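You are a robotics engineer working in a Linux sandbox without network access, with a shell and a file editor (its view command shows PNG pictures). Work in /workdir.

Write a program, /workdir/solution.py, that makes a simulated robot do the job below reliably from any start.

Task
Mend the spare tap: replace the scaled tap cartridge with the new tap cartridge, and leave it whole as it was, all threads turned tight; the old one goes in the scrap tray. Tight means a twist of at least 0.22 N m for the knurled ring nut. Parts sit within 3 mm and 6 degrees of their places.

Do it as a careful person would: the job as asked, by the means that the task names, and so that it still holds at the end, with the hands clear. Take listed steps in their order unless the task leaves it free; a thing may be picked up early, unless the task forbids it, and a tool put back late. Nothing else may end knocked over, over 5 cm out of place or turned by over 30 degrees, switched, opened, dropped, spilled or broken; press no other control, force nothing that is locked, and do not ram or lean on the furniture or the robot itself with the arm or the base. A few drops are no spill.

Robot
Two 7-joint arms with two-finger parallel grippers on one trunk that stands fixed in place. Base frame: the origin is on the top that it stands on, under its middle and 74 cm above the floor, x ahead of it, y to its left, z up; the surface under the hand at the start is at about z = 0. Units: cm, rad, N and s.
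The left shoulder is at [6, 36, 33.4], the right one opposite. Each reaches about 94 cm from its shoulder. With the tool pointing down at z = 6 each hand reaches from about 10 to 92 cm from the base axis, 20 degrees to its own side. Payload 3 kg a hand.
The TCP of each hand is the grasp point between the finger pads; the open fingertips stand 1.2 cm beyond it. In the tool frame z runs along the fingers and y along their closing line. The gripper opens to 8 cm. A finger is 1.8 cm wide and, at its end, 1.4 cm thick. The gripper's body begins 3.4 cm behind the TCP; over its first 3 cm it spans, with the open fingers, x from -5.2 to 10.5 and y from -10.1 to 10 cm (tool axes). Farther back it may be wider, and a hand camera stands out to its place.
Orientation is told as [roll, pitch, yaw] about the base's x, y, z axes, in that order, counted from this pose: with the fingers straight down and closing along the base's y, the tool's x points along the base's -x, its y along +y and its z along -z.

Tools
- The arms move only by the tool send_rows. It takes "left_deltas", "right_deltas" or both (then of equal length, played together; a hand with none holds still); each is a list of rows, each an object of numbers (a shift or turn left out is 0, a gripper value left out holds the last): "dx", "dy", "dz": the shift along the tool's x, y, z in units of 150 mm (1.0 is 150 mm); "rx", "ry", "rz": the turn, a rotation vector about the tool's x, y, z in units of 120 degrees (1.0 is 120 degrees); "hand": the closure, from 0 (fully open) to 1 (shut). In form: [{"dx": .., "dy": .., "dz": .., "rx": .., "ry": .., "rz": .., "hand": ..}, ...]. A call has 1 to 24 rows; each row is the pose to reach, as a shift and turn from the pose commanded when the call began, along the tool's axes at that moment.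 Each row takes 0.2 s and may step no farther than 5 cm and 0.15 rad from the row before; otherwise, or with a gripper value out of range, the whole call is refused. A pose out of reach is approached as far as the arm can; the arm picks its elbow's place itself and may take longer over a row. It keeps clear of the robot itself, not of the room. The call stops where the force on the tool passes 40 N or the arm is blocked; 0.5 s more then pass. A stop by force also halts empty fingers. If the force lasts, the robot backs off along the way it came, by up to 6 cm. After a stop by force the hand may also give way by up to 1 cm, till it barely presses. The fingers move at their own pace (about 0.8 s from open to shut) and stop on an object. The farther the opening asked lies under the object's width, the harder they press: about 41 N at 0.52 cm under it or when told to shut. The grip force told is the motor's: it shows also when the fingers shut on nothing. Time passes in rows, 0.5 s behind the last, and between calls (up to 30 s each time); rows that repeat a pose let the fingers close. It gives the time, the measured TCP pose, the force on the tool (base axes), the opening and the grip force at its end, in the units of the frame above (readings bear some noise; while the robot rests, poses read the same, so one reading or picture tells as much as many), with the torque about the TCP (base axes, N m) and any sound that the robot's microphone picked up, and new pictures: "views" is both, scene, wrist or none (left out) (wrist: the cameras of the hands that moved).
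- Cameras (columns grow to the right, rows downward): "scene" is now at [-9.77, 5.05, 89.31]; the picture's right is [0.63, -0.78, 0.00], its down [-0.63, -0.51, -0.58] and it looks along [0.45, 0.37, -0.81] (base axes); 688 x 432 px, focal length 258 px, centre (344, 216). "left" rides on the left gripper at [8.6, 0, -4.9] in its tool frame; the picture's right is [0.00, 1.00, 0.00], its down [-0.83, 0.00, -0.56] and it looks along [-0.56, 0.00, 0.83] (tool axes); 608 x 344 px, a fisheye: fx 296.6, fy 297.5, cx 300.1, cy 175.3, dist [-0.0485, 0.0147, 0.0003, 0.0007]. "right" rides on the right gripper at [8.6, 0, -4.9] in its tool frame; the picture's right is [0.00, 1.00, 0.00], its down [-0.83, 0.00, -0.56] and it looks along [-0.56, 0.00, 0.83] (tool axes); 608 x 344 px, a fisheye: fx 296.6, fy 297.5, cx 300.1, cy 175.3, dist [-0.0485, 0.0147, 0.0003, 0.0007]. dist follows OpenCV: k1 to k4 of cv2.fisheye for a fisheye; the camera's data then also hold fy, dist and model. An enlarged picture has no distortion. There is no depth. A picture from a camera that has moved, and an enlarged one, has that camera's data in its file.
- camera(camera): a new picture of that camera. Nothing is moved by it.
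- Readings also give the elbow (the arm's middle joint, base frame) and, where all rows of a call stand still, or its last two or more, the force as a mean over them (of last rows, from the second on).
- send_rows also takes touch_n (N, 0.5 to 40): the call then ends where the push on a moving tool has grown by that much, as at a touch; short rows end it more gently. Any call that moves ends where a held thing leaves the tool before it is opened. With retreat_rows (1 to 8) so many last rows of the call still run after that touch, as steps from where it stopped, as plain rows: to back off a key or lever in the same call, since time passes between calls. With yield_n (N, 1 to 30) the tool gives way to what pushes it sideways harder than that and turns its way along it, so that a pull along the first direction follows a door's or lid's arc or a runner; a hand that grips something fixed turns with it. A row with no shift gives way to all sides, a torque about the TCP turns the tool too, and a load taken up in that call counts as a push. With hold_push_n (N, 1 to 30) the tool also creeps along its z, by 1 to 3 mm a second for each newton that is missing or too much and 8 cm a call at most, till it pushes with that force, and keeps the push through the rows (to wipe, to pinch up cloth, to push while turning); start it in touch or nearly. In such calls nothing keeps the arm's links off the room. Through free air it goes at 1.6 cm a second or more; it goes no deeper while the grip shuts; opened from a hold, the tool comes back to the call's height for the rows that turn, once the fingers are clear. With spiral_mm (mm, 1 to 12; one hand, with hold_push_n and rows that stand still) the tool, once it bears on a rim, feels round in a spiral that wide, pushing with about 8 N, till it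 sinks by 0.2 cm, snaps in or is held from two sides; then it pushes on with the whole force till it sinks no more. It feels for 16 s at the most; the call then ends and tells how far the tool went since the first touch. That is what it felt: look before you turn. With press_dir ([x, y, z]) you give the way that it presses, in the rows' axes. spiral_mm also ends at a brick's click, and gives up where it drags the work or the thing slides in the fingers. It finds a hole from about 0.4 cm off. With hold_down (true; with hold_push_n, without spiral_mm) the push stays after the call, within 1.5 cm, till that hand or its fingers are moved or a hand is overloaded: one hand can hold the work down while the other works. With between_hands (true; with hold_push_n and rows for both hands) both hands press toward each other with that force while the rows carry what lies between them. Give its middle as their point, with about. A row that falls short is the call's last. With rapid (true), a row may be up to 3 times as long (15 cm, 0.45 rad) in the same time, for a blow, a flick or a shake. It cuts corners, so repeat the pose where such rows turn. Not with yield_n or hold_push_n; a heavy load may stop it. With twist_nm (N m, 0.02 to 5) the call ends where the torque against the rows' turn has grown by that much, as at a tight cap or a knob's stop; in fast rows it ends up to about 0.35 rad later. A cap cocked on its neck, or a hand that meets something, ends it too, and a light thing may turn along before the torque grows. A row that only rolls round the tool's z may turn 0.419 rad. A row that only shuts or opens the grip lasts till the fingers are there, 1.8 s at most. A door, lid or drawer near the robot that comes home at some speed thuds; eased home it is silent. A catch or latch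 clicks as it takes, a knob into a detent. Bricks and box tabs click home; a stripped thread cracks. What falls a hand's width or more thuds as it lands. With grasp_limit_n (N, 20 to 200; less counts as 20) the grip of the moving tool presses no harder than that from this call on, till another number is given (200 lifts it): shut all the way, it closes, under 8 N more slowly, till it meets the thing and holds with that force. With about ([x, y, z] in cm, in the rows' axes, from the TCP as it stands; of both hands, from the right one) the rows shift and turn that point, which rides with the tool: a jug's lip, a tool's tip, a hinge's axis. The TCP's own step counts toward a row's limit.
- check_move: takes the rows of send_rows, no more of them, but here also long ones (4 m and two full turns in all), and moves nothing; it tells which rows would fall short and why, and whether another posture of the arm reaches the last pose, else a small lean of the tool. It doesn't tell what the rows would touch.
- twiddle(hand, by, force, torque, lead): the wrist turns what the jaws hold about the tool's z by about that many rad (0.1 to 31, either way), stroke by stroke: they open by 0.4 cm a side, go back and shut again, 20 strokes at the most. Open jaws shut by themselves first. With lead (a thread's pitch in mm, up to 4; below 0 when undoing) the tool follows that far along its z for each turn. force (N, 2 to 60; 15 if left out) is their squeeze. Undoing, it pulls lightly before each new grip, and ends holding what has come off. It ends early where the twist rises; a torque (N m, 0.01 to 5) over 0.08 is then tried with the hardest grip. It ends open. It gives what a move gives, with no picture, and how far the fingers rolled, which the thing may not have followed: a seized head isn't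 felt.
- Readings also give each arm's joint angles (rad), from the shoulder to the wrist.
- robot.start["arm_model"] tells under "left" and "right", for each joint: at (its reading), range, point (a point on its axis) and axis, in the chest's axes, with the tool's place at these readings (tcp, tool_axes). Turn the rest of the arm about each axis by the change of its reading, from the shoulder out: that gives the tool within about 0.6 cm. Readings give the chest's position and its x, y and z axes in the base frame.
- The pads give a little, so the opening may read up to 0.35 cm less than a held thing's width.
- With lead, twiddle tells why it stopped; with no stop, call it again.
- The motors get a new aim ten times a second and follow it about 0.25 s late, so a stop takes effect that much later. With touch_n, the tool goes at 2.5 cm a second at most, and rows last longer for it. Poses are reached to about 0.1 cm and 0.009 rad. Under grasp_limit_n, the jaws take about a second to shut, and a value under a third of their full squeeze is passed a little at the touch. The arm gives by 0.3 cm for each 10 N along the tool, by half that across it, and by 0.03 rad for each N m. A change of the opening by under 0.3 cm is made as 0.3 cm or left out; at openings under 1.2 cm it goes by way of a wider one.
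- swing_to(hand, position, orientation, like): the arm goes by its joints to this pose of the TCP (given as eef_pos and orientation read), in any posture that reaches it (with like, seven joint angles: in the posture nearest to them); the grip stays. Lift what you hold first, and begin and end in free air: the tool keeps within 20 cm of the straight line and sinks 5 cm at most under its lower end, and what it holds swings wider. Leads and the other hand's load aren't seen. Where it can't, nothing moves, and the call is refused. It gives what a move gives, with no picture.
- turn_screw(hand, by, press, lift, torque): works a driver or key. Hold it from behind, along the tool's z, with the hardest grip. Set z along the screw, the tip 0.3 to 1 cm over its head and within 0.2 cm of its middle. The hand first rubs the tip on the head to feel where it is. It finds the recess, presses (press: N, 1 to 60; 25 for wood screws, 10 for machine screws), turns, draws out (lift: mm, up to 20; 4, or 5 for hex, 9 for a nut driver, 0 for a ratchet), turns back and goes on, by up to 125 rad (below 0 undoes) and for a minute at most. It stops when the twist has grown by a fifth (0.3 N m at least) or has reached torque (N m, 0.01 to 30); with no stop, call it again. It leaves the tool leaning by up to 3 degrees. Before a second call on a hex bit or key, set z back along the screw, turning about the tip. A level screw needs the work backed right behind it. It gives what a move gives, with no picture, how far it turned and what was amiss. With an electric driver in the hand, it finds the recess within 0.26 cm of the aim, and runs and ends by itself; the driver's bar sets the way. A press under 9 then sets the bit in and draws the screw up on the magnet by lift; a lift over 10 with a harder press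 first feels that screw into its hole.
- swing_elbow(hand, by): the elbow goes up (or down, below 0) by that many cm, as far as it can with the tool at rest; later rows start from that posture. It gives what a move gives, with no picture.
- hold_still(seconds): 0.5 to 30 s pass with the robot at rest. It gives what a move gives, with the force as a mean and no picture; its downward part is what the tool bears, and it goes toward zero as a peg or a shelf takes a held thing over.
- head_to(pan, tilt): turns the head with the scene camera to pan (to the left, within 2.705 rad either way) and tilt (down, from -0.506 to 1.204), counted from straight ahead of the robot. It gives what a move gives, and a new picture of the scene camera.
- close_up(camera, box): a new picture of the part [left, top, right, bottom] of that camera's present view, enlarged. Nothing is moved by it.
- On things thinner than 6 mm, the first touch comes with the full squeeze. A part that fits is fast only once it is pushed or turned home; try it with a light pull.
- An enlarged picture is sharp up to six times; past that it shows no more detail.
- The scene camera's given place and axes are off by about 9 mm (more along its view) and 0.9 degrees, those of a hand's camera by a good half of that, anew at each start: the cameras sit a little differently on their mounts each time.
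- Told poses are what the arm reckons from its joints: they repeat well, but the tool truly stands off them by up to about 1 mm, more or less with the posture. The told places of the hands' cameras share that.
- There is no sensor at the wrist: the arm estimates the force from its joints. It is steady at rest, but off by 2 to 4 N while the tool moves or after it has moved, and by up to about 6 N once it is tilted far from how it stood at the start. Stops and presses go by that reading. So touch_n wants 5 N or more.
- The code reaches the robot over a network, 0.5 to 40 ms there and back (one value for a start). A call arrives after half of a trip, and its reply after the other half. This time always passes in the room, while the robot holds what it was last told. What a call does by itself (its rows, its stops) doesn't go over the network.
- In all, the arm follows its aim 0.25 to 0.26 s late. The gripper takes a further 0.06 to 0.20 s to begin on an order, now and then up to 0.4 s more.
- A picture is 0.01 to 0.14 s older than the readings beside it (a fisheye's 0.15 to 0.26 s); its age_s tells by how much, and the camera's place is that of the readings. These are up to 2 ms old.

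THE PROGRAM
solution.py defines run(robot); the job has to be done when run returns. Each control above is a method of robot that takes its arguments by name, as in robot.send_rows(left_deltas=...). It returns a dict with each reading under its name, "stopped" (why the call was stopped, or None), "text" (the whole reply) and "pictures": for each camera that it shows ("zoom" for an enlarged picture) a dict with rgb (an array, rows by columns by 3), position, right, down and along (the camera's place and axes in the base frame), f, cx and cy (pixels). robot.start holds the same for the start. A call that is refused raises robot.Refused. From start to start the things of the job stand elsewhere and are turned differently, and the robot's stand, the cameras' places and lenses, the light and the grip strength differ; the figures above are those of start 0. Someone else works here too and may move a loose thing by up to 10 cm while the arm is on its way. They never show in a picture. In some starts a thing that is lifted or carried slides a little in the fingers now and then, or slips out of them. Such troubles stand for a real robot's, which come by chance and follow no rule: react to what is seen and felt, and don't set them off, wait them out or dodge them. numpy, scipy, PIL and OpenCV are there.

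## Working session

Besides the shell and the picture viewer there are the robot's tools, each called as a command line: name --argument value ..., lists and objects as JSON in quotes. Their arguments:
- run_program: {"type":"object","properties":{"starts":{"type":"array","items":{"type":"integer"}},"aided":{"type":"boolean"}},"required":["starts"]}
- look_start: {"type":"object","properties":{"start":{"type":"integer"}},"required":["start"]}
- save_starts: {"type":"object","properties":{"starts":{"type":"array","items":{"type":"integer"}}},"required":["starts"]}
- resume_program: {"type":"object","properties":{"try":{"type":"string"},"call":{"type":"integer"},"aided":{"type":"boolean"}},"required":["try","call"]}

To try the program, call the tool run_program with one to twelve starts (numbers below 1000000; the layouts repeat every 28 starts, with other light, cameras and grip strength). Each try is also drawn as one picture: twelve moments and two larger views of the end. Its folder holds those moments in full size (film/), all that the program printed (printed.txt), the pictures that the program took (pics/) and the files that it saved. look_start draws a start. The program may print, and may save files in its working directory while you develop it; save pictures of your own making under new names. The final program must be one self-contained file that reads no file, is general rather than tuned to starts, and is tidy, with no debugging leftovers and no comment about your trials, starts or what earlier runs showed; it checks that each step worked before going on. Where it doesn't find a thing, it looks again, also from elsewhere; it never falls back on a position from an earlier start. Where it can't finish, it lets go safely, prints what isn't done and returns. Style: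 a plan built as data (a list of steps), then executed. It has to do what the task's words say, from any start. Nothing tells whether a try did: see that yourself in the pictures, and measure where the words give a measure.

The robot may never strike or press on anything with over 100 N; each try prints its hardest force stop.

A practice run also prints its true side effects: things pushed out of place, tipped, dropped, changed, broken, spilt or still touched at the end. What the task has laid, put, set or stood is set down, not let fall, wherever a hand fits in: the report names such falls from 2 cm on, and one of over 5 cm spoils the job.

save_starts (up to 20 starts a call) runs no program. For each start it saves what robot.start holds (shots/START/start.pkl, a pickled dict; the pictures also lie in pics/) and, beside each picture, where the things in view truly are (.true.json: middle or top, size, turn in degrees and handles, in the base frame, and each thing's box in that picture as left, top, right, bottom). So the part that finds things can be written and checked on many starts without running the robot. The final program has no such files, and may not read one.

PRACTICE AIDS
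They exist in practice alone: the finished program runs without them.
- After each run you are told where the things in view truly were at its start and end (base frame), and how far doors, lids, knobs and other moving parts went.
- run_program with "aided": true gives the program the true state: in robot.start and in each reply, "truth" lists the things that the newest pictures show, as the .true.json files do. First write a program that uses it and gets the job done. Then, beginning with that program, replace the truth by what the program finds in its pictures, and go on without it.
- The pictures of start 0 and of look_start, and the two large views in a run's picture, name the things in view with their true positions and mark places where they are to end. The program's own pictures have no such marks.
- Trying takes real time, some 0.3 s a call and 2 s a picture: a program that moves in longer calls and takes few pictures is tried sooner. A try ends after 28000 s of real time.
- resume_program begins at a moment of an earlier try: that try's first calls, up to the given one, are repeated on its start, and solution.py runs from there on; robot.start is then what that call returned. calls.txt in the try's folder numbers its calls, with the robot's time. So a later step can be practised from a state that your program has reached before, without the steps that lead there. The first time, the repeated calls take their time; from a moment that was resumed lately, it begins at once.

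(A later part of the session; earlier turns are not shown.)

```bash
cd /workdir && ls && wc -l src/* && cat src/g_job.py
```

```text
dev
pics
runs
shots
solution.py
src
start0
tune1.txt
tune2.txt
  115 src/a_base.py
  249 src/b_hand.py
  279 src/c_view.py
   81 src/d_room.py
  141 src/e_parts.py
  193 src/f_find.py
  884 src/g_job.py
 1942 total


# ---------------------------------------------------------------- what is known of the table

class Room:
    def __init__(self, hands):
        self.tap = self.tray = self.plan = self.bare = None
        self.mounted = [OLD, NUT, DOME, HANDLE]
        self.loose = {}                                 # the poses of the parts that are about on the table
        self.last = {}                                  # where each part was for certain: a search begins there
        self.misses = []                                # (part, pose) where a part was not found after all
        self.spots = []                                 # (part, point) where a part has been set aside
        self.snags = []                                 # hand poses at which the present part was not got
        self.clutter = []                               # what else stands about
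        feet = [(pose((*hand.shoulder, 0)), 9.0) for hand in hands] + [(pose((-5, 0, 0)), 6.5)]     # arms, head's post
        self.robot = [Block(foot, (0, 0), radius - thinner, top) for foot, radius in feet
                      for thinner, top in ((0, 7.0), (2.3, 30.0))]
        self.girth = [Block(foot, (0, 0), radius + 1, 34.0) for foot, radius in feet]   # where arms often refuse to go

    def places(self):
        return {**{part: self.tap @ part.seat for part in self.mounted}, **self.loose}

    def solids(self, without=None):
        """The (shape, pose) of all that may hide a part."""
        return ([(shape, self.tap) for shape in (BODY, BASE, SPOUT)]
                + [(part.shape, frame) for part, frame in self.places().items() if part is not without])

    def stack(self):
        """The top of the tap, as it stands now."""
        return Group([(BODY, np.eye(4))] + [(part.shape, part.seat) for part in self.mounted], [(SPOUT, self.tap)])

    def obstacles(self, without=None, tray=True):
        tap = [Block(self.tap, BASE_HALF, 0, 2.1), Block(self.tap, (1.1, 6.8), 0, 0.9),
               Block(self.tap, (0, 0), 2.4, 11.2), Heap(carry(self.tap, SPOUT.creases[0]), 0.25)]
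        parts = [Heap(carry(frame, part.points), 0.25) for part, frame in self.places().items() if part is not without]
        if tray and self.tray is not None:
            parts += [Block(self.tray @ pose((*side * axis * TRAY_HALF, 0)), (1 - axis) * TRAY_HALF, 0.3, 2.3)
                      for axis in np.eye(2) for side in (1, -1)]
        return tap + self.robot + self.clutter + parts

    def in_tray(self, points, margin=0.0):
        return self.tray is not None and Block(self.tray, TRAY_HALF, 0, 0).beside(points) < -margin

    def miss(self, part):
        self.misses.append((part, self.loose.pop(part)))

    def missed(self, part, frame):
        return sum(other is part and apart(place, frame) < 1.5 for other, place in self.misses)

    @contextmanager
    def trying(self, goal):
        """Remember a hand's pose as a snag if it is not reached, or gives no grip."""
        try:
            yield
        except Setback:
            self.snags.append(goal)
            raise

    def snagged(self, goal):
        return sum(apart(goal, snag) < 2.5 and np.trace(goal[:3, :3].T @ snag[:3, :3]) > 2.75 for snag in self.snags)

    def renew_tray(self, views):
        floor = carry(self.tray, grid(*[span(half + 1, 1) for half in TRAY_HALF], [TRAY_FLOOR]))
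        shown = np.max([sample(view.clear, view.project(floor)) for view in views], 0).mean()
        tray = find_tray(views, place_of(self.tray), 12) if shown > 0.9 else None
        if tray is not None:
            self.tray = tray

    def scrapped(self, part):
        return part in self.loose and self.in_tray(carry(self.loose[part], part.middle), 1.5)

    def ground(self, points):
        """The height of what a part would rest on."""
        return np.where(Block(self.tap, BASE_HALF, 0, 0).beside(points) < 0, 2.0, TRAY_FLOOR * self.in_tray(points))

    def chart(self, triples, doubtful=None):
        """Note where the table is bare, and what else stands about; a doubtful part counts as clutter."""
        self.plan = plan = Plan(place_of(self.tap), 36, 0.5)
        self.clutter = []
        busy = [plan.of(view, blur(np.abs(view.detail), 1.5)) + 1 - plan.of(view, view.clear)
                for triple in triples for view in triple]
        bare = (np.min(busy, 0) < 0.018) & np.logical_not(self.in_tray(plan.points))
        self.bare = cv2.distanceTransform(np.uint8(bare), cv2.DIST_L2, 5) * plan.cell
        points = np.concatenate([relief(triple) for triple in triples])
        points = points[np.min([thing.beside(points) for thing in self.obstacles(doubtful)], 0) > 2.0]
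        footed = sample(self.bare, (points - plan.points[0, 0])[:, 1::-1] / plan.cell) < 2.5
        footed &= points[:, 2] < 13
        if footed.any():        # what floats over the bare table, far from all else, is a false match
            for _ in range(3):
                footed = cKDTree(points[footed]).query(points)[0] < 4
            self.clutter = [Heap(points[footed], 0.5)]

    def way(self, hand, *goals):
        """The lowest way through goals that keeps the hand and its load clear of everything."""
        obstacles, points, way = self.obstacles(), hand.points(), []
        for start, goal in zip((hand.aim, *goals), goals):
            low, high = sorted((place_of(start)[2], place_of(goal)[2]))
            for level in np.arange(low, max(high, 44) + 1.5, 1.5):
                up, over = (raised(end, max(level - place_of(end)[2], 0)) for end in (start, goal))
                poses = [up] + hand.route([over], 2.0, 0.2, start=up)
                if all(clearance(obstacles, carry(frame, points)) > 1.8 for frame in poses):
                    break
            way += [frame for frame, end in ((up, start), (over, goal)) if level > place_of(end)[2]] + [goal]
        return way


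# ---------------------------------------------------------------- getting about

class Mover:
    REST = {'left': pose((30, 66, 50)), 'right': pose((50, -10, 42), 0.4)}
    OPEN = {'left': (38, 42, 26), 'right': (36, 6, 26)}         # where a hand can turn without meeting the other arm
    UPRIGHT = (0, 0, 0, 2.0, 0, 1.3, 0)                         # the usual posture of an arm
    TUCKED = (0.42, -0.97, -0.78, 2.12, -0.63, 1.78, -0.3)      # the left arm, with its shoulder out of the way

    def __init__(self, robot):
        self.link = Link(robot)
        self.hands = self.right, self.left = Hand(self.link, 'right'), Hand(self.link, 'left')
        self.room = Room(self.hands)
        self.setbacks = 0                               # in the present step
        self.dice = np.random.default_rng(0)

    def other(self, hand):
        return self.left if hand is self.right else self.right

    def ranked(self, options):
        """Options (cost, ...) with the cheapest first; after a setback the order is shaken, to try something else."""
        return sorted(options, key=lambda option: option[0] + self.dice.normal(0, 0.25 * min(self.setbacks, 5)))

    def find_way(self, hand, goal, *further):
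        """A way to a goal that the arm can follow, and go on from through further poses; or None."""
        if hand.suits(goal, *further):
            for goals in ([goal], [pose(self.OPEN[hand.side], yaw_of(goal)), goal]):
                way = self.room.way(hand, *goals)
                if hand.reaches(*way, *further):
                    return way
        return None

    def travel(self, hand, goal):
        hand.raise_elbow()
        way = None if hand.folded else self.find_way(hand, goal)
        if way is None:
            hand.rise_to(36)
            hand.play(hand.route([pose((*self.OPEN[hand.side][:2], 36), yaw_of(hand.aim))]))
            hand.swing(self.REST[hand.side], self.UPRIGHT)
            way = self.find_way(hand, goal)
        if way is None:
            raise Setback(f'the {hand.side} hand finds no way')
        hand.move(*way)

    def withdraw(self, hand):
        rest = self.REST[hand.side]
        if apart(hand.aim, rest) > 1:
            self.travel(hand, rest)
            if hand is self.left:
                hand.swing(rest, self.TUCKED)

    def vantages(self, hand, point, distance):
        """Move the hand's camera to one place after another from which it sees a point, past what the hand holds."""
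        taken, sightline = [], np.array([0.55, 0, 0.85]) if hand.part else UP
        while True:
            obstacles, options = self.room.obstacles(), []
            for yaw, pitch in grid(ALL_ROUND, (0.0, 0.3)):
                goal = pose(point, yaw) @ pitched(pitch)
                goal = goal @ pose(-carry(hand.camera, distance * sightline))
                fresh = all(abs(wrap(yaw - other)) > 1.2 for other in taken)
                if fresh and hand.suits(goal) and clearance(obstacles, carry(goal, hand.points())) > 2:
                    sight = np.linspace(point, place_of(goal @ hand.camera), 16)[3:]
                    hidden = max(1.5 - clearance(obstacles, sight), 0)
                    cramped = 15 * max(0.42 - hand.arm_at(goal).stretch, 0)
                    options.append((0.3 * hand.turn_to(goal) + abs(pitch - 0.2) + hidden + cramped, goal))
            goal = next((goal for _, goal in self.ranked(options)[:10] if self.find_way(hand, goal)), None)
            if goal is None:
                return
            self.travel(hand, goal)
            taken.append(yaw_of(goal))
            yield goal


# ---------------------------------------------------------------- looking

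class Looker(Mover):
    def survey(self):
        """Find the tap, the tray, the new cartridge and all that is in the way."""
        room, hand = self.room, self.right
        for each in self.hands:
            each.open()
            each.rise_to(43)
        self.left.swing(self.REST['left'], self.TUCKED)
        triples = [self.overview(24, 7, 0, 0.3)]
        for station in ((24, 27, 0, 0.3), (33, 20, 0.5, 0.5), (20, 18, 0, 0.1)):
            triples.append(self.overview(*station))
            if self.find_tap(triples[-2][:2] + triples[-1]):
                break
        else:
            raise Setback('the tap was not found')
        self.calibrate_on_dots()
        triples.append(self.overview(32, 44, 4.1, 0.55))
        views = [view for triple in triples for view in triple]
        for view in views:
            view.frame = view.told @ hand.mount
        room.tray = find_tray(views, place_of(room.tap), 35)
        guesses = guess_part(views[::2], room, NEW, place_of(room.tap), 36, NEW.rests[:1])
        score, room.loose[NEW] = max((fit_part(views[::2], NEW, guess, RESTING, room.solids(NEW)) for guess in guesses),
                                     key=score_of, default=(0, room.tap))
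        doubtful = score < 1.3 * SEEN
        room.last[NEW] = place_of(room.tap if doubtful else room.loose[NEW])
        room.chart(triples, NEW if doubtful else None)
        if room.tray is None:
            self.search_tray(hand, place_of(room.tap), 35)
        if doubtful:
            self.inspect(NEW)
            room.chart(triples)

    def overview(self, x, y, yaw, pitch):
        """Three views from high up, a few cm apart."""
        hand, views = self.right, []
        for dx, dy in ((0, -6.5), (5, -3), (0, 0)):
            eye = pose((x + dx, y + dy, 46), yaw) @ pitched(pitch)
            hand.raise_elbow()
            hand.move(eye @ pose(-place_of(hand.camera)))
            views.append(hand.view())
        return views[::-1]

    def find_tap(self, views):
        plan = Plan((36, 22, 0), 28, 0.5)
        column = Shape([(0, 2), (2.35, 2), (2.35, 13), (1.9, 13.4)] + [(radius, 13.4 + z) for radius, z in HUB])
        for _, foot in plan.peaks(scan(views, column, np.eye(4), plan, 0.3), 3, 5):
            top = foot + carry(HANDLE.seat, DOTS.mean(0))
            dots = find_dots(self.right.zoom(top, 6), top, 3)
            if dots is not None:
                self.room.tap = pose_from_dots(*dots) @ inv(HANDLE.seat)
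                return True
        return False

    def calibrate_on_dots(self):
        """Learn how the right camera sits, from the handle's dots seen from several sides."""
        room, hand = self.room, self.right
        dots = carry(room.tap @ HANDLE.seat, DOTS)
        top, views, sightings = dots.mean(0), [], []
        for aside, height, yaw in ((0, 12, 0), (-3, 5, 0), (0, 6, PI / 2), (-3, 5, PI), (0, 12, PI),
                                   (0, 8, 2.4), (-3, 12, PI / 2), (0, 8, 0.8), (0, 8, -0.5)):
            hand.move(pose(top + [0, aside, height], yaw))
            views.append(hand.zoom(top, 0.7 * height))
            seen = find_dots(views[-1], top, 3)
            if seen is not None:
                sightings.append((views[-1], views[-1].project(seen)))
            if len(sightings) == 5:
                break
        hand.mount, dots, misfit = solve_mount(sightings, dots)
        if len(sightings) < 4 or misfit > 0.05:
            raise Setback("the handle's dots were not seen well from all sides")
        hand.calibrated = True
        for view in views:
            view.frame = view.told @ hand.mount
        room.tap = pose_from_dots(*dots) @ inv(HANDLE.seat)
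        whole = Group([(BASE, np.eye(4)), (BODY, np.eye(4)), (DOME.shape, DOME.seat)],
                      [(SPOUT, room.tap), (HANDLE.shape, room.tap @ HANDLE.seat)])
        room.tap = refine(views, whole, room.tap, (0.3, 0.3, 0, 0, 0, 0.05))[0]
        hand.move(pose(top + 13 * UP, yaw_of(hand.aim)))

    def calibrate_on_tap(self, hand):
        """Learn how a camera sits, from its view of the tap, whose place is known."""
        room = self.room
        whole = Group(room.stack().members + [(BASE, np.eye(4))], [(SPOUT, room.tap)])
        for _ in self.vantages(hand, carry(room.tap, 9 * UP), 23):
            view = hand.zoom(carry(room.tap, 9 * UP), 9)
            plan = Plan(place_of(room.tap), 2, 0.2)
            foot = plan.points.reshape(-1, 3)[scan([view], whole, pose(yaw=yaw_of(room.tap)), plan, 0.2).argmax()]
            seen, score = refine([view], whole, pose(foot, yaw_of(room.tap)), (0.6, 0.6, 0.9, 0.009, 0.009, 0.009),
                                 view.frame, reach=0.45)
            if score > SEEN:
                hand.mount, hand.calibrated = inv(view.told) @ room.tap @ inv(seen) @ view.frame, True
                return
        raise Setback(f'the {hand.side} camera did not find the tap')

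    def engage(self, hand):
        """Give the table to one hand."""
        self.withdraw(self.other(hand))
        if not hand.calibrated:
            self.calibrate_on_tap(hand)

    def sight_tap(self, hand):
        """Renew the tap's axis from where the hand is."""
        room = self.room
        view = hand.zoom(carry(room.tap, 13 * UP), 3.8)
< truncated lines 304-590 >
...ed(first, -0.4), hand_points(gap))
            spare = min(clearance(self.room.girth, body), 0)
            for cost, shift in slides:
                passing = np.concatenate([body + share * shift for share in (0.25, 0.5, 0.75, 1)])
                if (hand.suits(pose(shift) @ first) and clearance(self.room.girth, passing) > spare - 0.1
                        and clearance(obstacles, passing) > 0.2):
                    yield 0.5 * strain + cost, hand, gap, first, pose(shift) @ first
                    break

    def drag_free(self, part):
        """Draw a part that no hand can grip a little way over the table, under a fingertip."""
        room, ways = self.room, sorted(self.drags(part), key=cost_of)[:50]
        for _, hand, gap, first, last in sorted(ways, key=lambda way: way[1] is not ways[0][1]):
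            self.engage(hand)
            if self.find_way(hand, raised(first, 6), first, last, raised(last, 8)):
                self.travel(hand, raised(first, 6))
                hand.open(gap)
                room.last[part] = place_of(room.loose.pop(part))
                push = {'hold_push_n': 6} if hand.feel(raised(first, -0.8), 6, 0.3) else {'touch_n': 10}
                hand.play(hand.route([last @ inv(first) @ hand.aim], 0.4), **push)
                hand.move(raised(hand.aim, 8), step=2.0)
                hand.open()
                return

    def choose_spot(self, hand, places, obstacles, serves=lambda spot: True):
        """The held part's pose at the best of some places (cost, point) where it can be put down, or None."""
        part, points, checks = hand.part, hand.points(2.0), 0
        rest = part.put_down(inv(hand.load), hand.width)[1]
        places = self.ranked(places)
        for _, place in places[:60] + places[60:700:3]:
            options = []
            for yaw in ALL_ROUND:
                spot = pose(place - carry(pose(yaw=yaw) @ rest, part.middle) * [1, 1, 0], yaw) @ rest
                goal = spot @ inv(hand.load)
                if hand.suits(goal):
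                    foot = min(thing.beside(carry(spot, part.points)).min() for thing in obstacles)
                    space = min(clearance(obstacles, swept(goal, points)), foot)
                    strain = 0.25 * hand.turn_to(goal) + 3 * max(0.8 - hand.wrist_room(goal), 0)
                    if space > 0.7:
                        options.append((strain - space - 0.2 * min(foot, 6), spot, goal))
            for _, spot, goal in islice((option for option in self.ranked(options) if serves(option[1])), 2):
                if self.find_way(hand, raised(goal, 4), goal, near(goal), hover(goal)):
                    return spot
                checks += 1
            if checks > 40:
                break
        return None

    def table_spot(self, hand, taker, foreseen=()):
        """A pose for the held part on the bare table, from which the taker can get a better grasp of it."""
        room, part = self.room, hand.part
        obstacles = [*room.obstacles(), *foreseen]
        cells, bare = room.plan.points[::3, ::3].reshape(-1, 3), room.bare[::3, ::3].ravel()
        free = np.min([thing.beside(cells) for thing in obstacles], 0)
        handy = (bare > 1.5) & (free > part.radius + 1) & (cells[:, 0] > 10) & (cells[:, 0] < room.tap[0, 3] + 12)
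        cells, bare = cells[handy], bare[handy]
        free = np.min([thing.beside(cells) - (5 if thing.top > 5 else 0) for thing in obstacles], 0)
        stretch = np.array([[each.arm_at(pose(cell)).stretch for each in (hand, taker)] for cell in cells])
        awkward = 40 * np.maximum(np.abs(stretch - 0.68) - 0.2, 0).max(1)
        aside = 0.4 * np.maximum(np.abs(cells[:, 0] - (room.tap[0, 3] + 20) / 2) - (room.tap[0, 3] - 12) / 2, 0)
        cramped = 0.25 * np.maximum(28 - norm(cells[:, :2] - self.left.shoulder, axis=1), 0)
        tried = 3 * sum(norm(cells - spot, axis=1) < 6 for other, spot in room.spots if other is part)
        costs = (0.1 * norm(cells - place_of(room.tap), axis=1) + awkward + aside + cramped + tried
                 - 0.8 * np.minimum(free, 6) - 1.5 * np.minimum(bare, 3.2))
        use, rest = part.put_down(inv(hand.load), hand.width)
        better = self.grasps(taker, part, UP if use == STAND else rest[2, :3], use - 1)

        def serves(spot):
            frame = pose(place_of(spot) * [1, 1, 0], yaw_of(spot)) if use == STAND else spot
            return any(self.leeway(taker, frame @ each.frame, each.grip.width, obstacles) > 0.6 for each in better)

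        places = list(zip(costs, cells))
        spot = self.choose_spot(hand, places, obstacles, serves)
        if spot is None:
            spot = self.choose_spot(hand, places, obstacles)
        if spot is None:
            raise Setback(f'there is no room for the {part.name}')
        return spot

    def set_down(self, hand, spot):
        """Lower the held part until it meets the table, let go, and see where it is."""
        room, part = self.room, hand.part
        self.sight_load(hand)
        goal, upright = spot @ inv(hand.load), tilt_of(spot) < 1
        hand.move(raised(goal, 0.6), step=1.0, touch_n=8)
        for _ in range(2):
            touched = hand.feel(raised(goal, -0.9 * upright), 6, 0.12)
            over = place_of(hand.pose)[2] - place_of(goal)[2]
            if over < 0.3:
                break
        if upright and not touched or over > 0.6:
            raise Setback(f'the {part.name} did not come to rest')
        room.last[part] = place = place_of(hand.pose @ hand.load)
        if upright:
            room.loose[part] = pose((*place[:2], room.ground(place)), yaw_of(spot))
        hand.open(hand.gap + 2.0)
        hand.move(near(hand.aim), hover(hand.aim), step=2.0)
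        if upright:
            self.locate(hand, part)
        else:
            self.search(part)

    def set_aside(self, hand, taker, foreseen=()):
        self.sight_load(hand)
        spot = self.table_spot(hand, taker, foreseen)
        self.room.spots.append((hand.part, place_of(spot) * [1, 1, 0]))
        self.travel(hand, raised(spot @ inv(hand.load), 4))
        self.set_down(hand, spot)

    def let_go(self, hand):
        """Lower whatever the hand holds, however it lies in the fingers; onto the bare table if there is a way."""
        part = hand.part
        with suppress(Setback):
            self.travel(hand, raised(self.table_spot(hand, self.right) @ inv(hand.load), 5))
        hand.feel(raised(hand.aim, 1.0 - place_of(hand.aim)[2]), 6, 0.2)
        self.room.last[part] = place_of(hand.pose)
        hand.open(hand.gap + 2.0)
        hand.move(raised(hand.aim, 10), step=2.0)


# ---------------------------------------------------------------- the job

class Job(Handler):
    def take_off(self, part):
        self.hold(self.right, part)
        scrapped = Block(self.room.tray, (0, 0), 3.0, 8.8)
        self.set_aside(self.right, self.right, foreseen=[scrapped])

    def scrap(self, part):
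        room = self.room
        for hand in self.hands:
            if self.setbacks > 2 and room.scrapped(part):
                return
            self.hold(hand, part, (MOUNT, LAY, STAND, SHIFT))
            self.sight_load(hand)
            spot = self.reach_tray(hand)
            if spot is not None:
                self.set_down(hand, spot)
                if room.scrapped(part):
                    return
        raise Setback(f'the {part.name} is not in the tray')

    def reach_tray(self, hand):
        """Carry the held part to a spot over the tray, wherever that now is. None if the hand cannot get there."""
        room, confirmed = self.room, False
        for _ in range(4):
            before = room.tray
            places = [(np.hypot(x, 2 * y), carry(before, (x, y, TRAY_FLOOR)))
                      for x, y in grid(span(3.4, 1.7), span(1.7, 1.7))]
            spot = self.choose_spot(hand, places, room.obstacles())
            if spot is None:
                return None
            self.travel(hand, raised(spot @ inv(hand.load), 4))
            tray = find_tray([hand.view()], place_of(before), 12)
            if confirmed or tray is not None and apart(tray, before) < 0.8:
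                return spot
            self.search_tray(hand, place_of(before), 14)
            confirmed = apart(room.tray, before) < 0.8
        raise Setback('the tray does not stay in one place')

    def mount(self, part):
        room, hand = self.room, self.right
        self.hold(hand, part)
        self.sight_load(hand)
        seat = raised(part.seat, THREAD if part is NUT else 0)
        if not part.keyed:
            wrist = hand.stroke[0] if part is NUT else np.clip(hand.wrist, -2.5, 1)
            seat = seat @ pose(yaw=hand.sense * (wrist - hand.wrist_at(room.tap @ seat @ inv(hand.load))))
        entry = part.seat[2, 3] + part.entry - seat[2, 3]
        self.travel(hand, raised(room.tap @ seat @ inv(hand.load), entry + 2.0))
        self.sight_load(hand)
        self.sight_tap(hand)
        goal = room.tap @ seat @ inv(hand.load)
        hand.move(raised(goal, entry + 0.4), step=1.0)
        hand.settle(raised(goal, entry + 0.4))
        self.link.heard = ''
        self.insert(hand, room.tap @ seat)
        if part is DOME:
            self.snap_home(hand)
        if part is NUT:
            self.screw_home(hand)
        else:
            room.mounted.append(part)
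        hand.open(hand.width + 2.0)
        hand.move(raised(hand.aim, 7.0), step=2.0)
        self.check_seat(hand, part)

    def insert(self, hand, seat):
        """Lower a part into its place; where it catches, feel round for the way in."""
        goal, slack = seat @ inv(hand.load), 0.3 if hand.part is NUT else 0.7
        for _ in range(3):
            hand.feel(raised(goal, -0.4), 6, 0.25)
            if hand.pose[2, 3] - goal[2, 3] > 0.3:
                hand.press(8, spiral_mm=3)
            if hand.pose[2, 3] - goal[2, 3] < slack:
                return
            self.sight_load(hand)
            goal[:3, 3] = *place_of(hand.pose)[:2], place_of(seat @ inv(hand.load))[2]
        raise Setback(f'the {hand.part.name} does not go into its place')

    def snap_home(self, hand):
        for force, options in ((22, {}), (30, {}), (30, {'spiral_mm': 1.5})):
            hand.press(force, **options)
            if 'snap' in self.link.heard:
                return
        raise Setback(f'the {hand.part.name} does not snap on')

    def screw_home(self, hand):
        """Start the nut under a light push, run it down, and tighten it."""
        low, high = hand.stroke
        turned = high - hand.wrist
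        hand.roll(-turned, step=0.3, hold_push_n=6)
        self.room.mounted.append(NUT)
        for _ in range(9):
            rise = max(THREAD - PITCH * turned / (2 * PI), 0)
            self.regrip_nut(hand, low, 27)
            stiff = hand.roll(low - high, -min(PITCH * (high - low) / (2 * PI), rise), twist_nm=0.35)['stopped']
            turned += hand.wrist - low
            if (stiff and turned > 15 or turned > 22) and self.tighten(hand) > TIGHT:
                return
        raise Setback('the ring nut does not come tight')

    def tighten(self, hand):
        """Turn on in small steps, in which the pads slip over a tight nut's knurl. Gives the twist that it bore."""
        self.regrip_nut(hand, -2.0, 32)
        twists, gaps = [hand.read('wrist_torque')[2]], []
        for _ in range(10):
            hand.roll(-0.08)
            twists.append(hand.read('wrist_torque')[2])
            gaps.append(hand.gap)
        hand.open(hand.width + 2.0)
        idle = (twists[0] + hand.read('wrist_torque')[2]) / 2
        return np.sort(twists)[-3:].mean() - idle if np.ptp(gaps) > 0.05 else 0.0

    def check_seat(self, hand, part):
        """See that a part sits level and at its height on the tap."""
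        room = self.room
        seat = room.tap @ part.seat
        view = hand.zoom(carry(seat, UP * (part.height - 1.5)), 4.0)
        freedom = (0.02, 0.02, 0.3, 0.03, 0.03, 0.05 * part.keyed)
        frame, score = refine([view], part.among(room.solids(part)), seat, freedom)
        off = inv(seat) @ frame
        if score < SEEN or norm(place_of(off)) > 0.28 or tilt_of(off) > 0.08 or abs(yaw_of(off)) > 0.08:
            raise Setback(f'the {part.name} is not on its seat')

    def clear_away(self):
        for hand in self.hands:
            self.withdraw(hand)

    def come_free(self, misheld):
        """After a setback: back off, and take note of a part that fell or has to be put down."""
        for hand in sorted(self.hands, key=lambda each: each.part is not None):
            self.link.call('hold_still', seconds=1.0)
            hand.aim = hand.pose
            if hand.part and hand.gap < 0.25:
                self.room.last[hand.part] = place_of(hand.pose)
                hand.part = None
            if hand.part is None:
                hand.open(min(max(hand.gap, hand.width + 1.4), 8))
            else:
                hand.hitches += 1
                misheld, hand.width = misheld or hand.hitches > 1 or not hand.grips(), hand.gap
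            if place_of(hand.aim)[2] < 24 or tilt_of(hand.aim) > 0.6:
                hand.play(hand.route([near(hand.aim), hover(hand.aim)], 1.0), touch_n=25)
            if hand.part and misheld:
                self.let_go(hand)

    def attempt(self, step):
        trouble = None
        for self.setbacks in range(10):
            try:
                if trouble:
                    self.come_free(isinstance(trouble, Misheld))
                return step.action(self, *step.parts)
            except Setback as setback:
                print(f'{step.title}: {setback}')
                trouble = setback
        raise Failure('it went wrong too often')

    def give_up(self):
        """Leave nothing in the fingers, and the hands clear."""
        for action in (lambda: self.come_free(True), self.clear_away):
            with suppress(Setback):
                if self.room.bare is not None:
                    action()


Step = namedtuple('Step', 'title action parts', defaults=[()])

PLAN = [
    Step('look the table over', Job.survey),
    Step('take the handle off', Job.take_off, [HANDLE]),
    Step('take the dome cover off', Job.take_off, [DOME]),
    Step('unscrew the ring nut', Job.take_off, [NUT]),
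    Step('put the scaled cartridge in the scrap tray', Job.scrap, [OLD]),
    Step('put the new cartridge in', Job.mount, [NEW]),
    Step('screw the ring nut on tight', Job.mount, [NUT]),
    Step('press the dome cover on', Job.mount, [DOME]),
    Step('put the handle on', Job.mount, [HANDLE]),
    Step('take the hands away', Job.clear_away),
]


def run(robot):
    job = Job(robot)
    for number, step in enumerate(PLAN):
        try:
            job.attempt(step)
        except Failure as failure:
            job.give_up()
            print(f'Stopped: {failure}. Not done: ' + '; '.join(rest.title for rest in PLAN[number:]))
            return
    print('The tap is mended.')
```

```bash
cd /workdir && sed -n 250,545p src/g_job.py
```

```text
        if len(sightings) < 4 or misfit > 0.05:
            raise Setback("the handle's dots were not seen well from all sides")
        hand.calibrated = True
        for view in views:
            view.frame = view.told @ hand.mount
        room.tap = pose_from_dots(*dots) @ inv(HANDLE.seat)
        whole = Group([(BASE, np.eye(4)), (BODY, np.eye(4)), (DOME.shape, DOME.seat)],
                      [(SPOUT, room.tap), (HANDLE.shape, room.tap @ HANDLE.seat)])
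        room.tap = refine(views, whole, room.tap, (0.3, 0.3, 0, 0, 0, 0.05))[0]
        hand.move(pose(top + 13 * UP, yaw_of(hand.aim)))

    def calibrate_on_tap(self, hand):
        """Learn how a camera sits, from its view of the tap, whose place is known."""
        room = self.room
        whole = Group(room.stack().members + [(BASE, np.eye(4))], [(SPOUT, room.tap)])
        for _ in self.vantages(hand, carry(room.tap, 9 * UP), 23):
            view = hand.zoom(carry(room.tap, 9 * UP), 9)
            plan = Plan(place_of(room.tap), 2, 0.2)
            foot = plan.points.reshape(-1, 3)[scan([view], whole, pose(yaw=yaw_of(room.tap)), plan, 0.2).argmax()]
            seen, score = refine([view], whole, pose(foot, yaw_of(room.tap)), (0.6, 0.6, 0.9, 0.009, 0.009, 0.009),
                                 view.frame, reach=0.45)
            if score > SEEN:
                hand.mount, hand.calibrated = inv(view.told) @ room.tap @ inv(seen) @ view.frame, True
                return
        raise Setback(f'the {hand.side} camera did not find the tap')

    def engage(self, hand):
        """Give the table to one hand."""
        self.withdraw(self.other(hand))
        if not hand.calibrated:
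            self.calibrate_on_tap(hand)

    def sight_tap(self, hand):
        """Renew the tap's axis from where the hand is."""
        room = self.room
        view = hand.zoom(carry(room.tap, 13 * UP), 3.8)
        frame, score = refine([view], room.stack(), room.tap, (0.15, 0.15, 0, 0, 0, 0), reach=0.15)
        if score > SEEN and apart(frame, room.tap) < 0.3:
            room.tap = frame

    def sight_part(self, hand, part):
        """The pose of a loose part, seen from where the hand is; None if it is no longer near its place."""
        room, known = self.room, self.room.loose[part]
        middle = carry(known, part.middle)
        views, solids = [hand.zoom(middle, 6.5 if part.keyed else 4.5)], room.solids(part)
        rest = pose(-middle * [1, 1, 0] - room.ground(middle) * UP) @ known
        guesses = [known] + guess_part(views, room, part, middle, 2.5, [rest])
        return best_fit(fit_part(views, part, guess, RESTING, solids) for guess in guesses)

    def locate(self, hand, part):
        """Renew a loose part's pose, by a search if need be."""
        room, frame = self.room, self.sight_part(hand, part)
        if frame is None:
            room.miss(part)
            self.search(part)
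        else:
            room.loose[part] = frame

    def inspect(self, part):
        """Look at a loose part from close by."""
        for hand in self.hands:
            self.engage(hand)
            for _ in self.vantages(hand, carry(self.room.loose[part], part.middle), 21):
                return self.locate(hand, part)

    def search(self, part):
        """Look for a lost part from several sides, near its last place at first and then farther off."""
        room = self.room
        for shift in ((0, 0), (-14, 0), (0, -18), (0, 18), (-14, -18), (-14, 18), (14, 0), (-14, -36), (4, -36)):
            centre, views = room.last[part] * [1, 1, 0] + [*shift, 4], []
            for hand in self.hands:
                if len(views) < 2 and hand.arm_at(pose(centre)).stretch < 1.15:
                    self.engage(hand)
                    views += [hand.zoom(centre, 17) for _ in islice(self.vantages(hand, centre, 31), 3 - len(views))]
            frame = self.find_fallen(views, part, centre) if views else None
            if frame is not None:
                room.loose[part] = frame
                return
        raise Failure(f'the {part.name} was not found')

    def find_fallen(self, views, part, centre):
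        """A part may stand, lie, be upside down, or have dropped onto the tap."""
        room = self.room
        room.renew_tray(views)
        for view in views:
            view.discount(room.solids())
        guesses = guess_part(views, room, part, centre, 13, part.rests)[:10]
        guesses += [raised(room.tap, height) for height in np.arange(part.seat[2, 3], TAP_TOP + 0.4, 0.7)]
        fits = [fit_part(views, part, guess, FALLEN, room.solids(part)) for guess in guesses]
        frame = best_fit((score - 0.06 * room.missed(part, frame), frame) for score, frame in fits)
        if frame is not None and tilt_of(frame) < 0.12 and abs(frame[2, 3] - room.ground(place_of(frame))) < 0.35:
            frame = pose((*place_of(frame)[:2], room.ground(place_of(frame))), yaw_of(frame))
        return frame

    def search_tray(self, hand, centre, reach):
        views = [hand.view() for _ in islice(self.vantages(hand, centre * [1, 1, 0], 34), 3)]
        tray = find_tray(views, centre, reach) if views else None
        if tray is None:
            raise Setback('the scrap tray was not found')
        self.room.tray = tray

    def sight_load(self, hand):
        """Renew the pose of a part in the fingers, where it may have slid. If it does not show, look higher up."""
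        part = hand.part
        for rise in (0, 8):
            if rise:
                hand.move(raised(hand.aim, rise), step=1.0, touch_n=20)
            frame, view = hand.pose, hand.zoom(carry(hand.pose @ hand.load, UP * part.height / 2), 4.2)
            view.screens = view.screens[:1]
            slid = [pose(by * frame[2, :3] * [-1, 0, -1]) for by in (0, 0.4, 0.8, 1.2, 1.6, -0.4)]
            askew = [pose((x, 0, z), lean=(0, pitch))
                     for x, z, pitch in grid(span(0.6, 0.6), (0, -0.6, -1.2), span(0.25, 0.25))]
            for changes in (slid, askew):
                seen = best_fit(refine([view], part.shape, frame @ change @ hand.gripped, HELD, frame)[::-1]
                                for change in changes)
                if seen is not None:
                    hand.load = inv(frame) @ seen
                    return
        raise Misheld(f'the {part.name} does not sit in the fingers as it should')


# ---------------------------------------------------------------- picking up and setting down

class Handler(Looker):
    def leeway(self, hand, goal, width, obstacles):
        """The room that an open hand has at a pose and on its way in; 0 where it cannot be."""
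        points = hand_points(width + 1.6)
        if carry(goal, points)[:, 2].min() < 0.2 + self.room.ground(place_of(goal)) or not hand.suits(goal):
            return 0.0
        return clearance(obstacles, swept(goal, points))

    def grasps(self, hand, part, up, use):
        """A part's grasps of one use; those for mounting must also suit the hand over the tap."""
        seat = self.room.tap @ part.seat
        return [grasp for grasp in part.grasps(up, use)
                if use != MOUNT or not part.keyed or hand.suits(seat @ grasp.frame)]

    def choose_grasp(self, hand, part, use):
        """The best grasp of one use within the hand's reach, or None. Where there may be one, the hand is engaged."""
        room, options = self.room, []
        frame = room.places()[part]
        obstacles = room.robot + room.clutter if part in room.mounted else room.obstacles(part)
        for grasp in self.grasps(hand, part, frame[2, :3], use):
            goal = frame @ grasp.frame
            space = self.leeway(hand, goal, grasp.grip.width, obstacles)
            if space > 0.2 and (part in room.mounted or room.snagged(goal) < 2):
                sight = np.linspace(carry(frame, part.middle), place_of(near(goal) @ hand.camera), 12)[3:]
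                doubt = max(1.2 - clearance(obstacles, sight), 0) + room.snagged(goal)
                options.append((grasp.cost + 0.15 * hand.turn_to(goal) - min(space, 2) + 2 * doubt, grasp))
        for _, grasp in self.ranked(options)[:60]:
            self.engage(hand)
            goal = frame @ grasp.frame
            if self.find_way(hand, hover(goal), near(goal), goal, raised(goal, 5)):
                return grasp
        return None

    def approach(self, hand, part, use):
        """Hover over a part, following it if it is moved. Gives the grasp, or None if this hand has none."""
        room = self.room
        for _ in range(4):
            grasp, frame = self.choose_grasp(hand, part, use), room.places()[part]
            if grasp is None:
                return None
            with room.trying(frame @ grasp.frame):
                self.travel(hand, hover(frame @ grasp.frame))
            there = hand.aim
            if part in room.mounted:
                self.sight_tap(hand)
            else:
                self.locate(hand, part)
            change = inv(frame) @ room.places()[part]
            if hand.aim is there and norm(place_of(change)) < 0.5 and tilt_of(change) < 0.15:
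                if grasp.grip.yaws is None:
                    return grasp._replace(frame=pose(yaw=-yaw_of(change)) @ grasp.frame)
                if abs(yaw_of(change)) < 0.15:
                    return grasp
        raise Setback(f'the {part.name} does not stay in one place')

    def grip(self, hand, part, grasp):
        """Go down from the hover, with a last look on the way, and shut the fingers. Gives the part's pose."""
        room = self.room
        frame = room.places()[part]
        goal = raised(frame @ grasp.frame, THREAD if part is NUT and part in room.mounted else 0)
        hand.width = grasp.grip.width
        hand.open(hand.width + 1.6)
        hand.settle(hover(goal))
        hand.move(near(goal), step=1.0, touch_n=9)
        if part in room.loose:
            seen = self.sight_part(hand, part)
            if seen is None or apart(seen, frame) > 1.0:
                raise Setback(f'the {part.name} has been moved')
            shift = pose(place_of(seen) - place_of(frame))
            frame, goal = shift @ frame, shift @ goal
        hand.settle(near(goal))
        hand.move(goal, step=0.4, touch_n=9)
        hand.shut()
        if not hand.grips():
            if part in room.loose:
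                room.miss(part)
            raise Setback(f'the fingers missed the {part.name}')
        return frame

    def pick(self, hand, part, use):
        """Grip a part and lift it. False if this hand has no grasp of that use for it."""
        room = self.room
        grasp = self.approach(hand, part, use)
        if grasp is None:
            return False
        with room.trying(room.places()[part] @ grasp.frame):
            frame = self.grip(hand, part, grasp)
        room.snags.clear()
        if part in room.mounted:
            self.lift_off(hand, part)
        else:
            del room.loose[part]
            hand.holds(part, inv(hand.pose) @ frame)
            hand.move(raised(hand.aim, 2.0), step=1.0, touch_n=20)
        hand.raise_elbow()
        return True

    def lift_off(self, hand, part):
        """Draw a gripped part off the tap."""
        room = self.room
        rise = self.unscrew(hand) if part is NUT else 0.0
        hand.holds(part, pose(-UP * part.grips[0].height, yaw_of(inv(hand.aim) @ room.tap @ part.seat)))
        if hand.feel(raised(hand.aim, 0.8), 32, 0.2):
            hand.part = None
            raise Setback(f'the {part.name} does not come off')
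        room.mounted.remove(part)
        hand.move(raised(hand.aim, part.entry - rise), step=1.0, touch_n=20)

    def regrip_nut(self, hand, wrist, force):
        """Open, turn the wrist back to this angle and take the nut again, square on the tap's axis."""
        hand.open(hand.width + 1.4)
        hand.roll(hand.sense * (wrist - hand.wrist))
        hand.settle(pose(carry(self.room.tap @ NUT.seat, UP * (NUT.grips[0].height + THREAD)), yaw_of(hand.aim)))
        hand.shut(force)
        if not hand.grips():
            raise Setback('the fingers missed the ring nut')

    def unscrew(self, hand):
        """Turn the nut until a light pull lifts it; gives how high it then is over its seat."""
        low, high = hand.stroke
        rise = 0.0
        for _ in range(9):
            self.regrip_nut(hand, high, 200)
            start = hand.aim
            if rise > THREAD - 0.01:
                if not hand.feel(raised(start, 0.7), 12, 0.15):
                    return rise + 0.7
                hand.move(start)
            gain = min(PITCH * (high - low) / (2 * PI), THREAD - rise)
            if hand.roll(high - low, gain)['short']:
                raise Setback('the ring nut does not turn')
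            rise += gain
        raise Setback('the ring nut does not come off')

    def hold(self, hand, part, uses=(MOUNT,)):
        """Get a part into one hand, in a grasp of these uses. One that is ill placed is first put down better."""
        wanted = [(hand, use) for use in uses]
        others = [(each, use) for use in USES[1:] for each in self.hands if (each, use) not in wanted]
        for _ in range(7):
            holder = next((each for each in self.hands if each.part is part), None)
            if holder is None:
                holder, use = self.take(part, wanted + others)
                if (holder, use) in wanted:
                    return
            self.set_aside(holder, hand)
        raise Setback(f'the {part.name} could not be taken squarely')

    def take(self, part, choices):
        """Pick a part up by the first choice (hand, use) that has a grasp for it; gives that choice."""
        room = self.room
        for remedy in (self.inspect, self.drag_free, self.inspect, self.drag_free, None):
            if part not in room.places():
                self.search(part)
            for hand, use in choices[:1] if part in room.mounted else choices:
                if self.pick(hand, part, use):
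                    return hand, use
            if remedy and part in room.loose:
                remedy(part)
        raise Setback(f'no hand can get at the {part.name}')

    def presses(self, part, obstacles):
        """Ways (cost, hand, gap, pose) to rest the shut fingertips, or one of the open ones, on a loose part."""
        frame = self.room.loose[part]
        points = carry(frame, part.points)
        for _ in range(4000):
            along, yaw, pitch, roll = self.dice.uniform([0.2, -PI, -0.7, -0.1], [1, PI, SLANT, 0.5])
            side, top = self.dice.integers(-1, 2), carry(frame, along * part.middle)
            top[2] = points[norm((points - top)[:, :2], axis=1) < 1.6, 2].max() + 0.9 * abs(np.sin(pitch))
            first = pose(top, yaw) @ pose(lean=(side * roll, pitch)) @ pose((0, 4.7 * side, 1.2))
            hands = [hand for hand in self.hands if hand.suits(first)]
            body = carry(raised(first, -0.4), hand_points(8 * abs(side)))
            space = min(clearance(obstacles, body), body[:, 2].min()) if hands and body[:, 2].min() > 0.5 else 0
            if space > 0.2:
```

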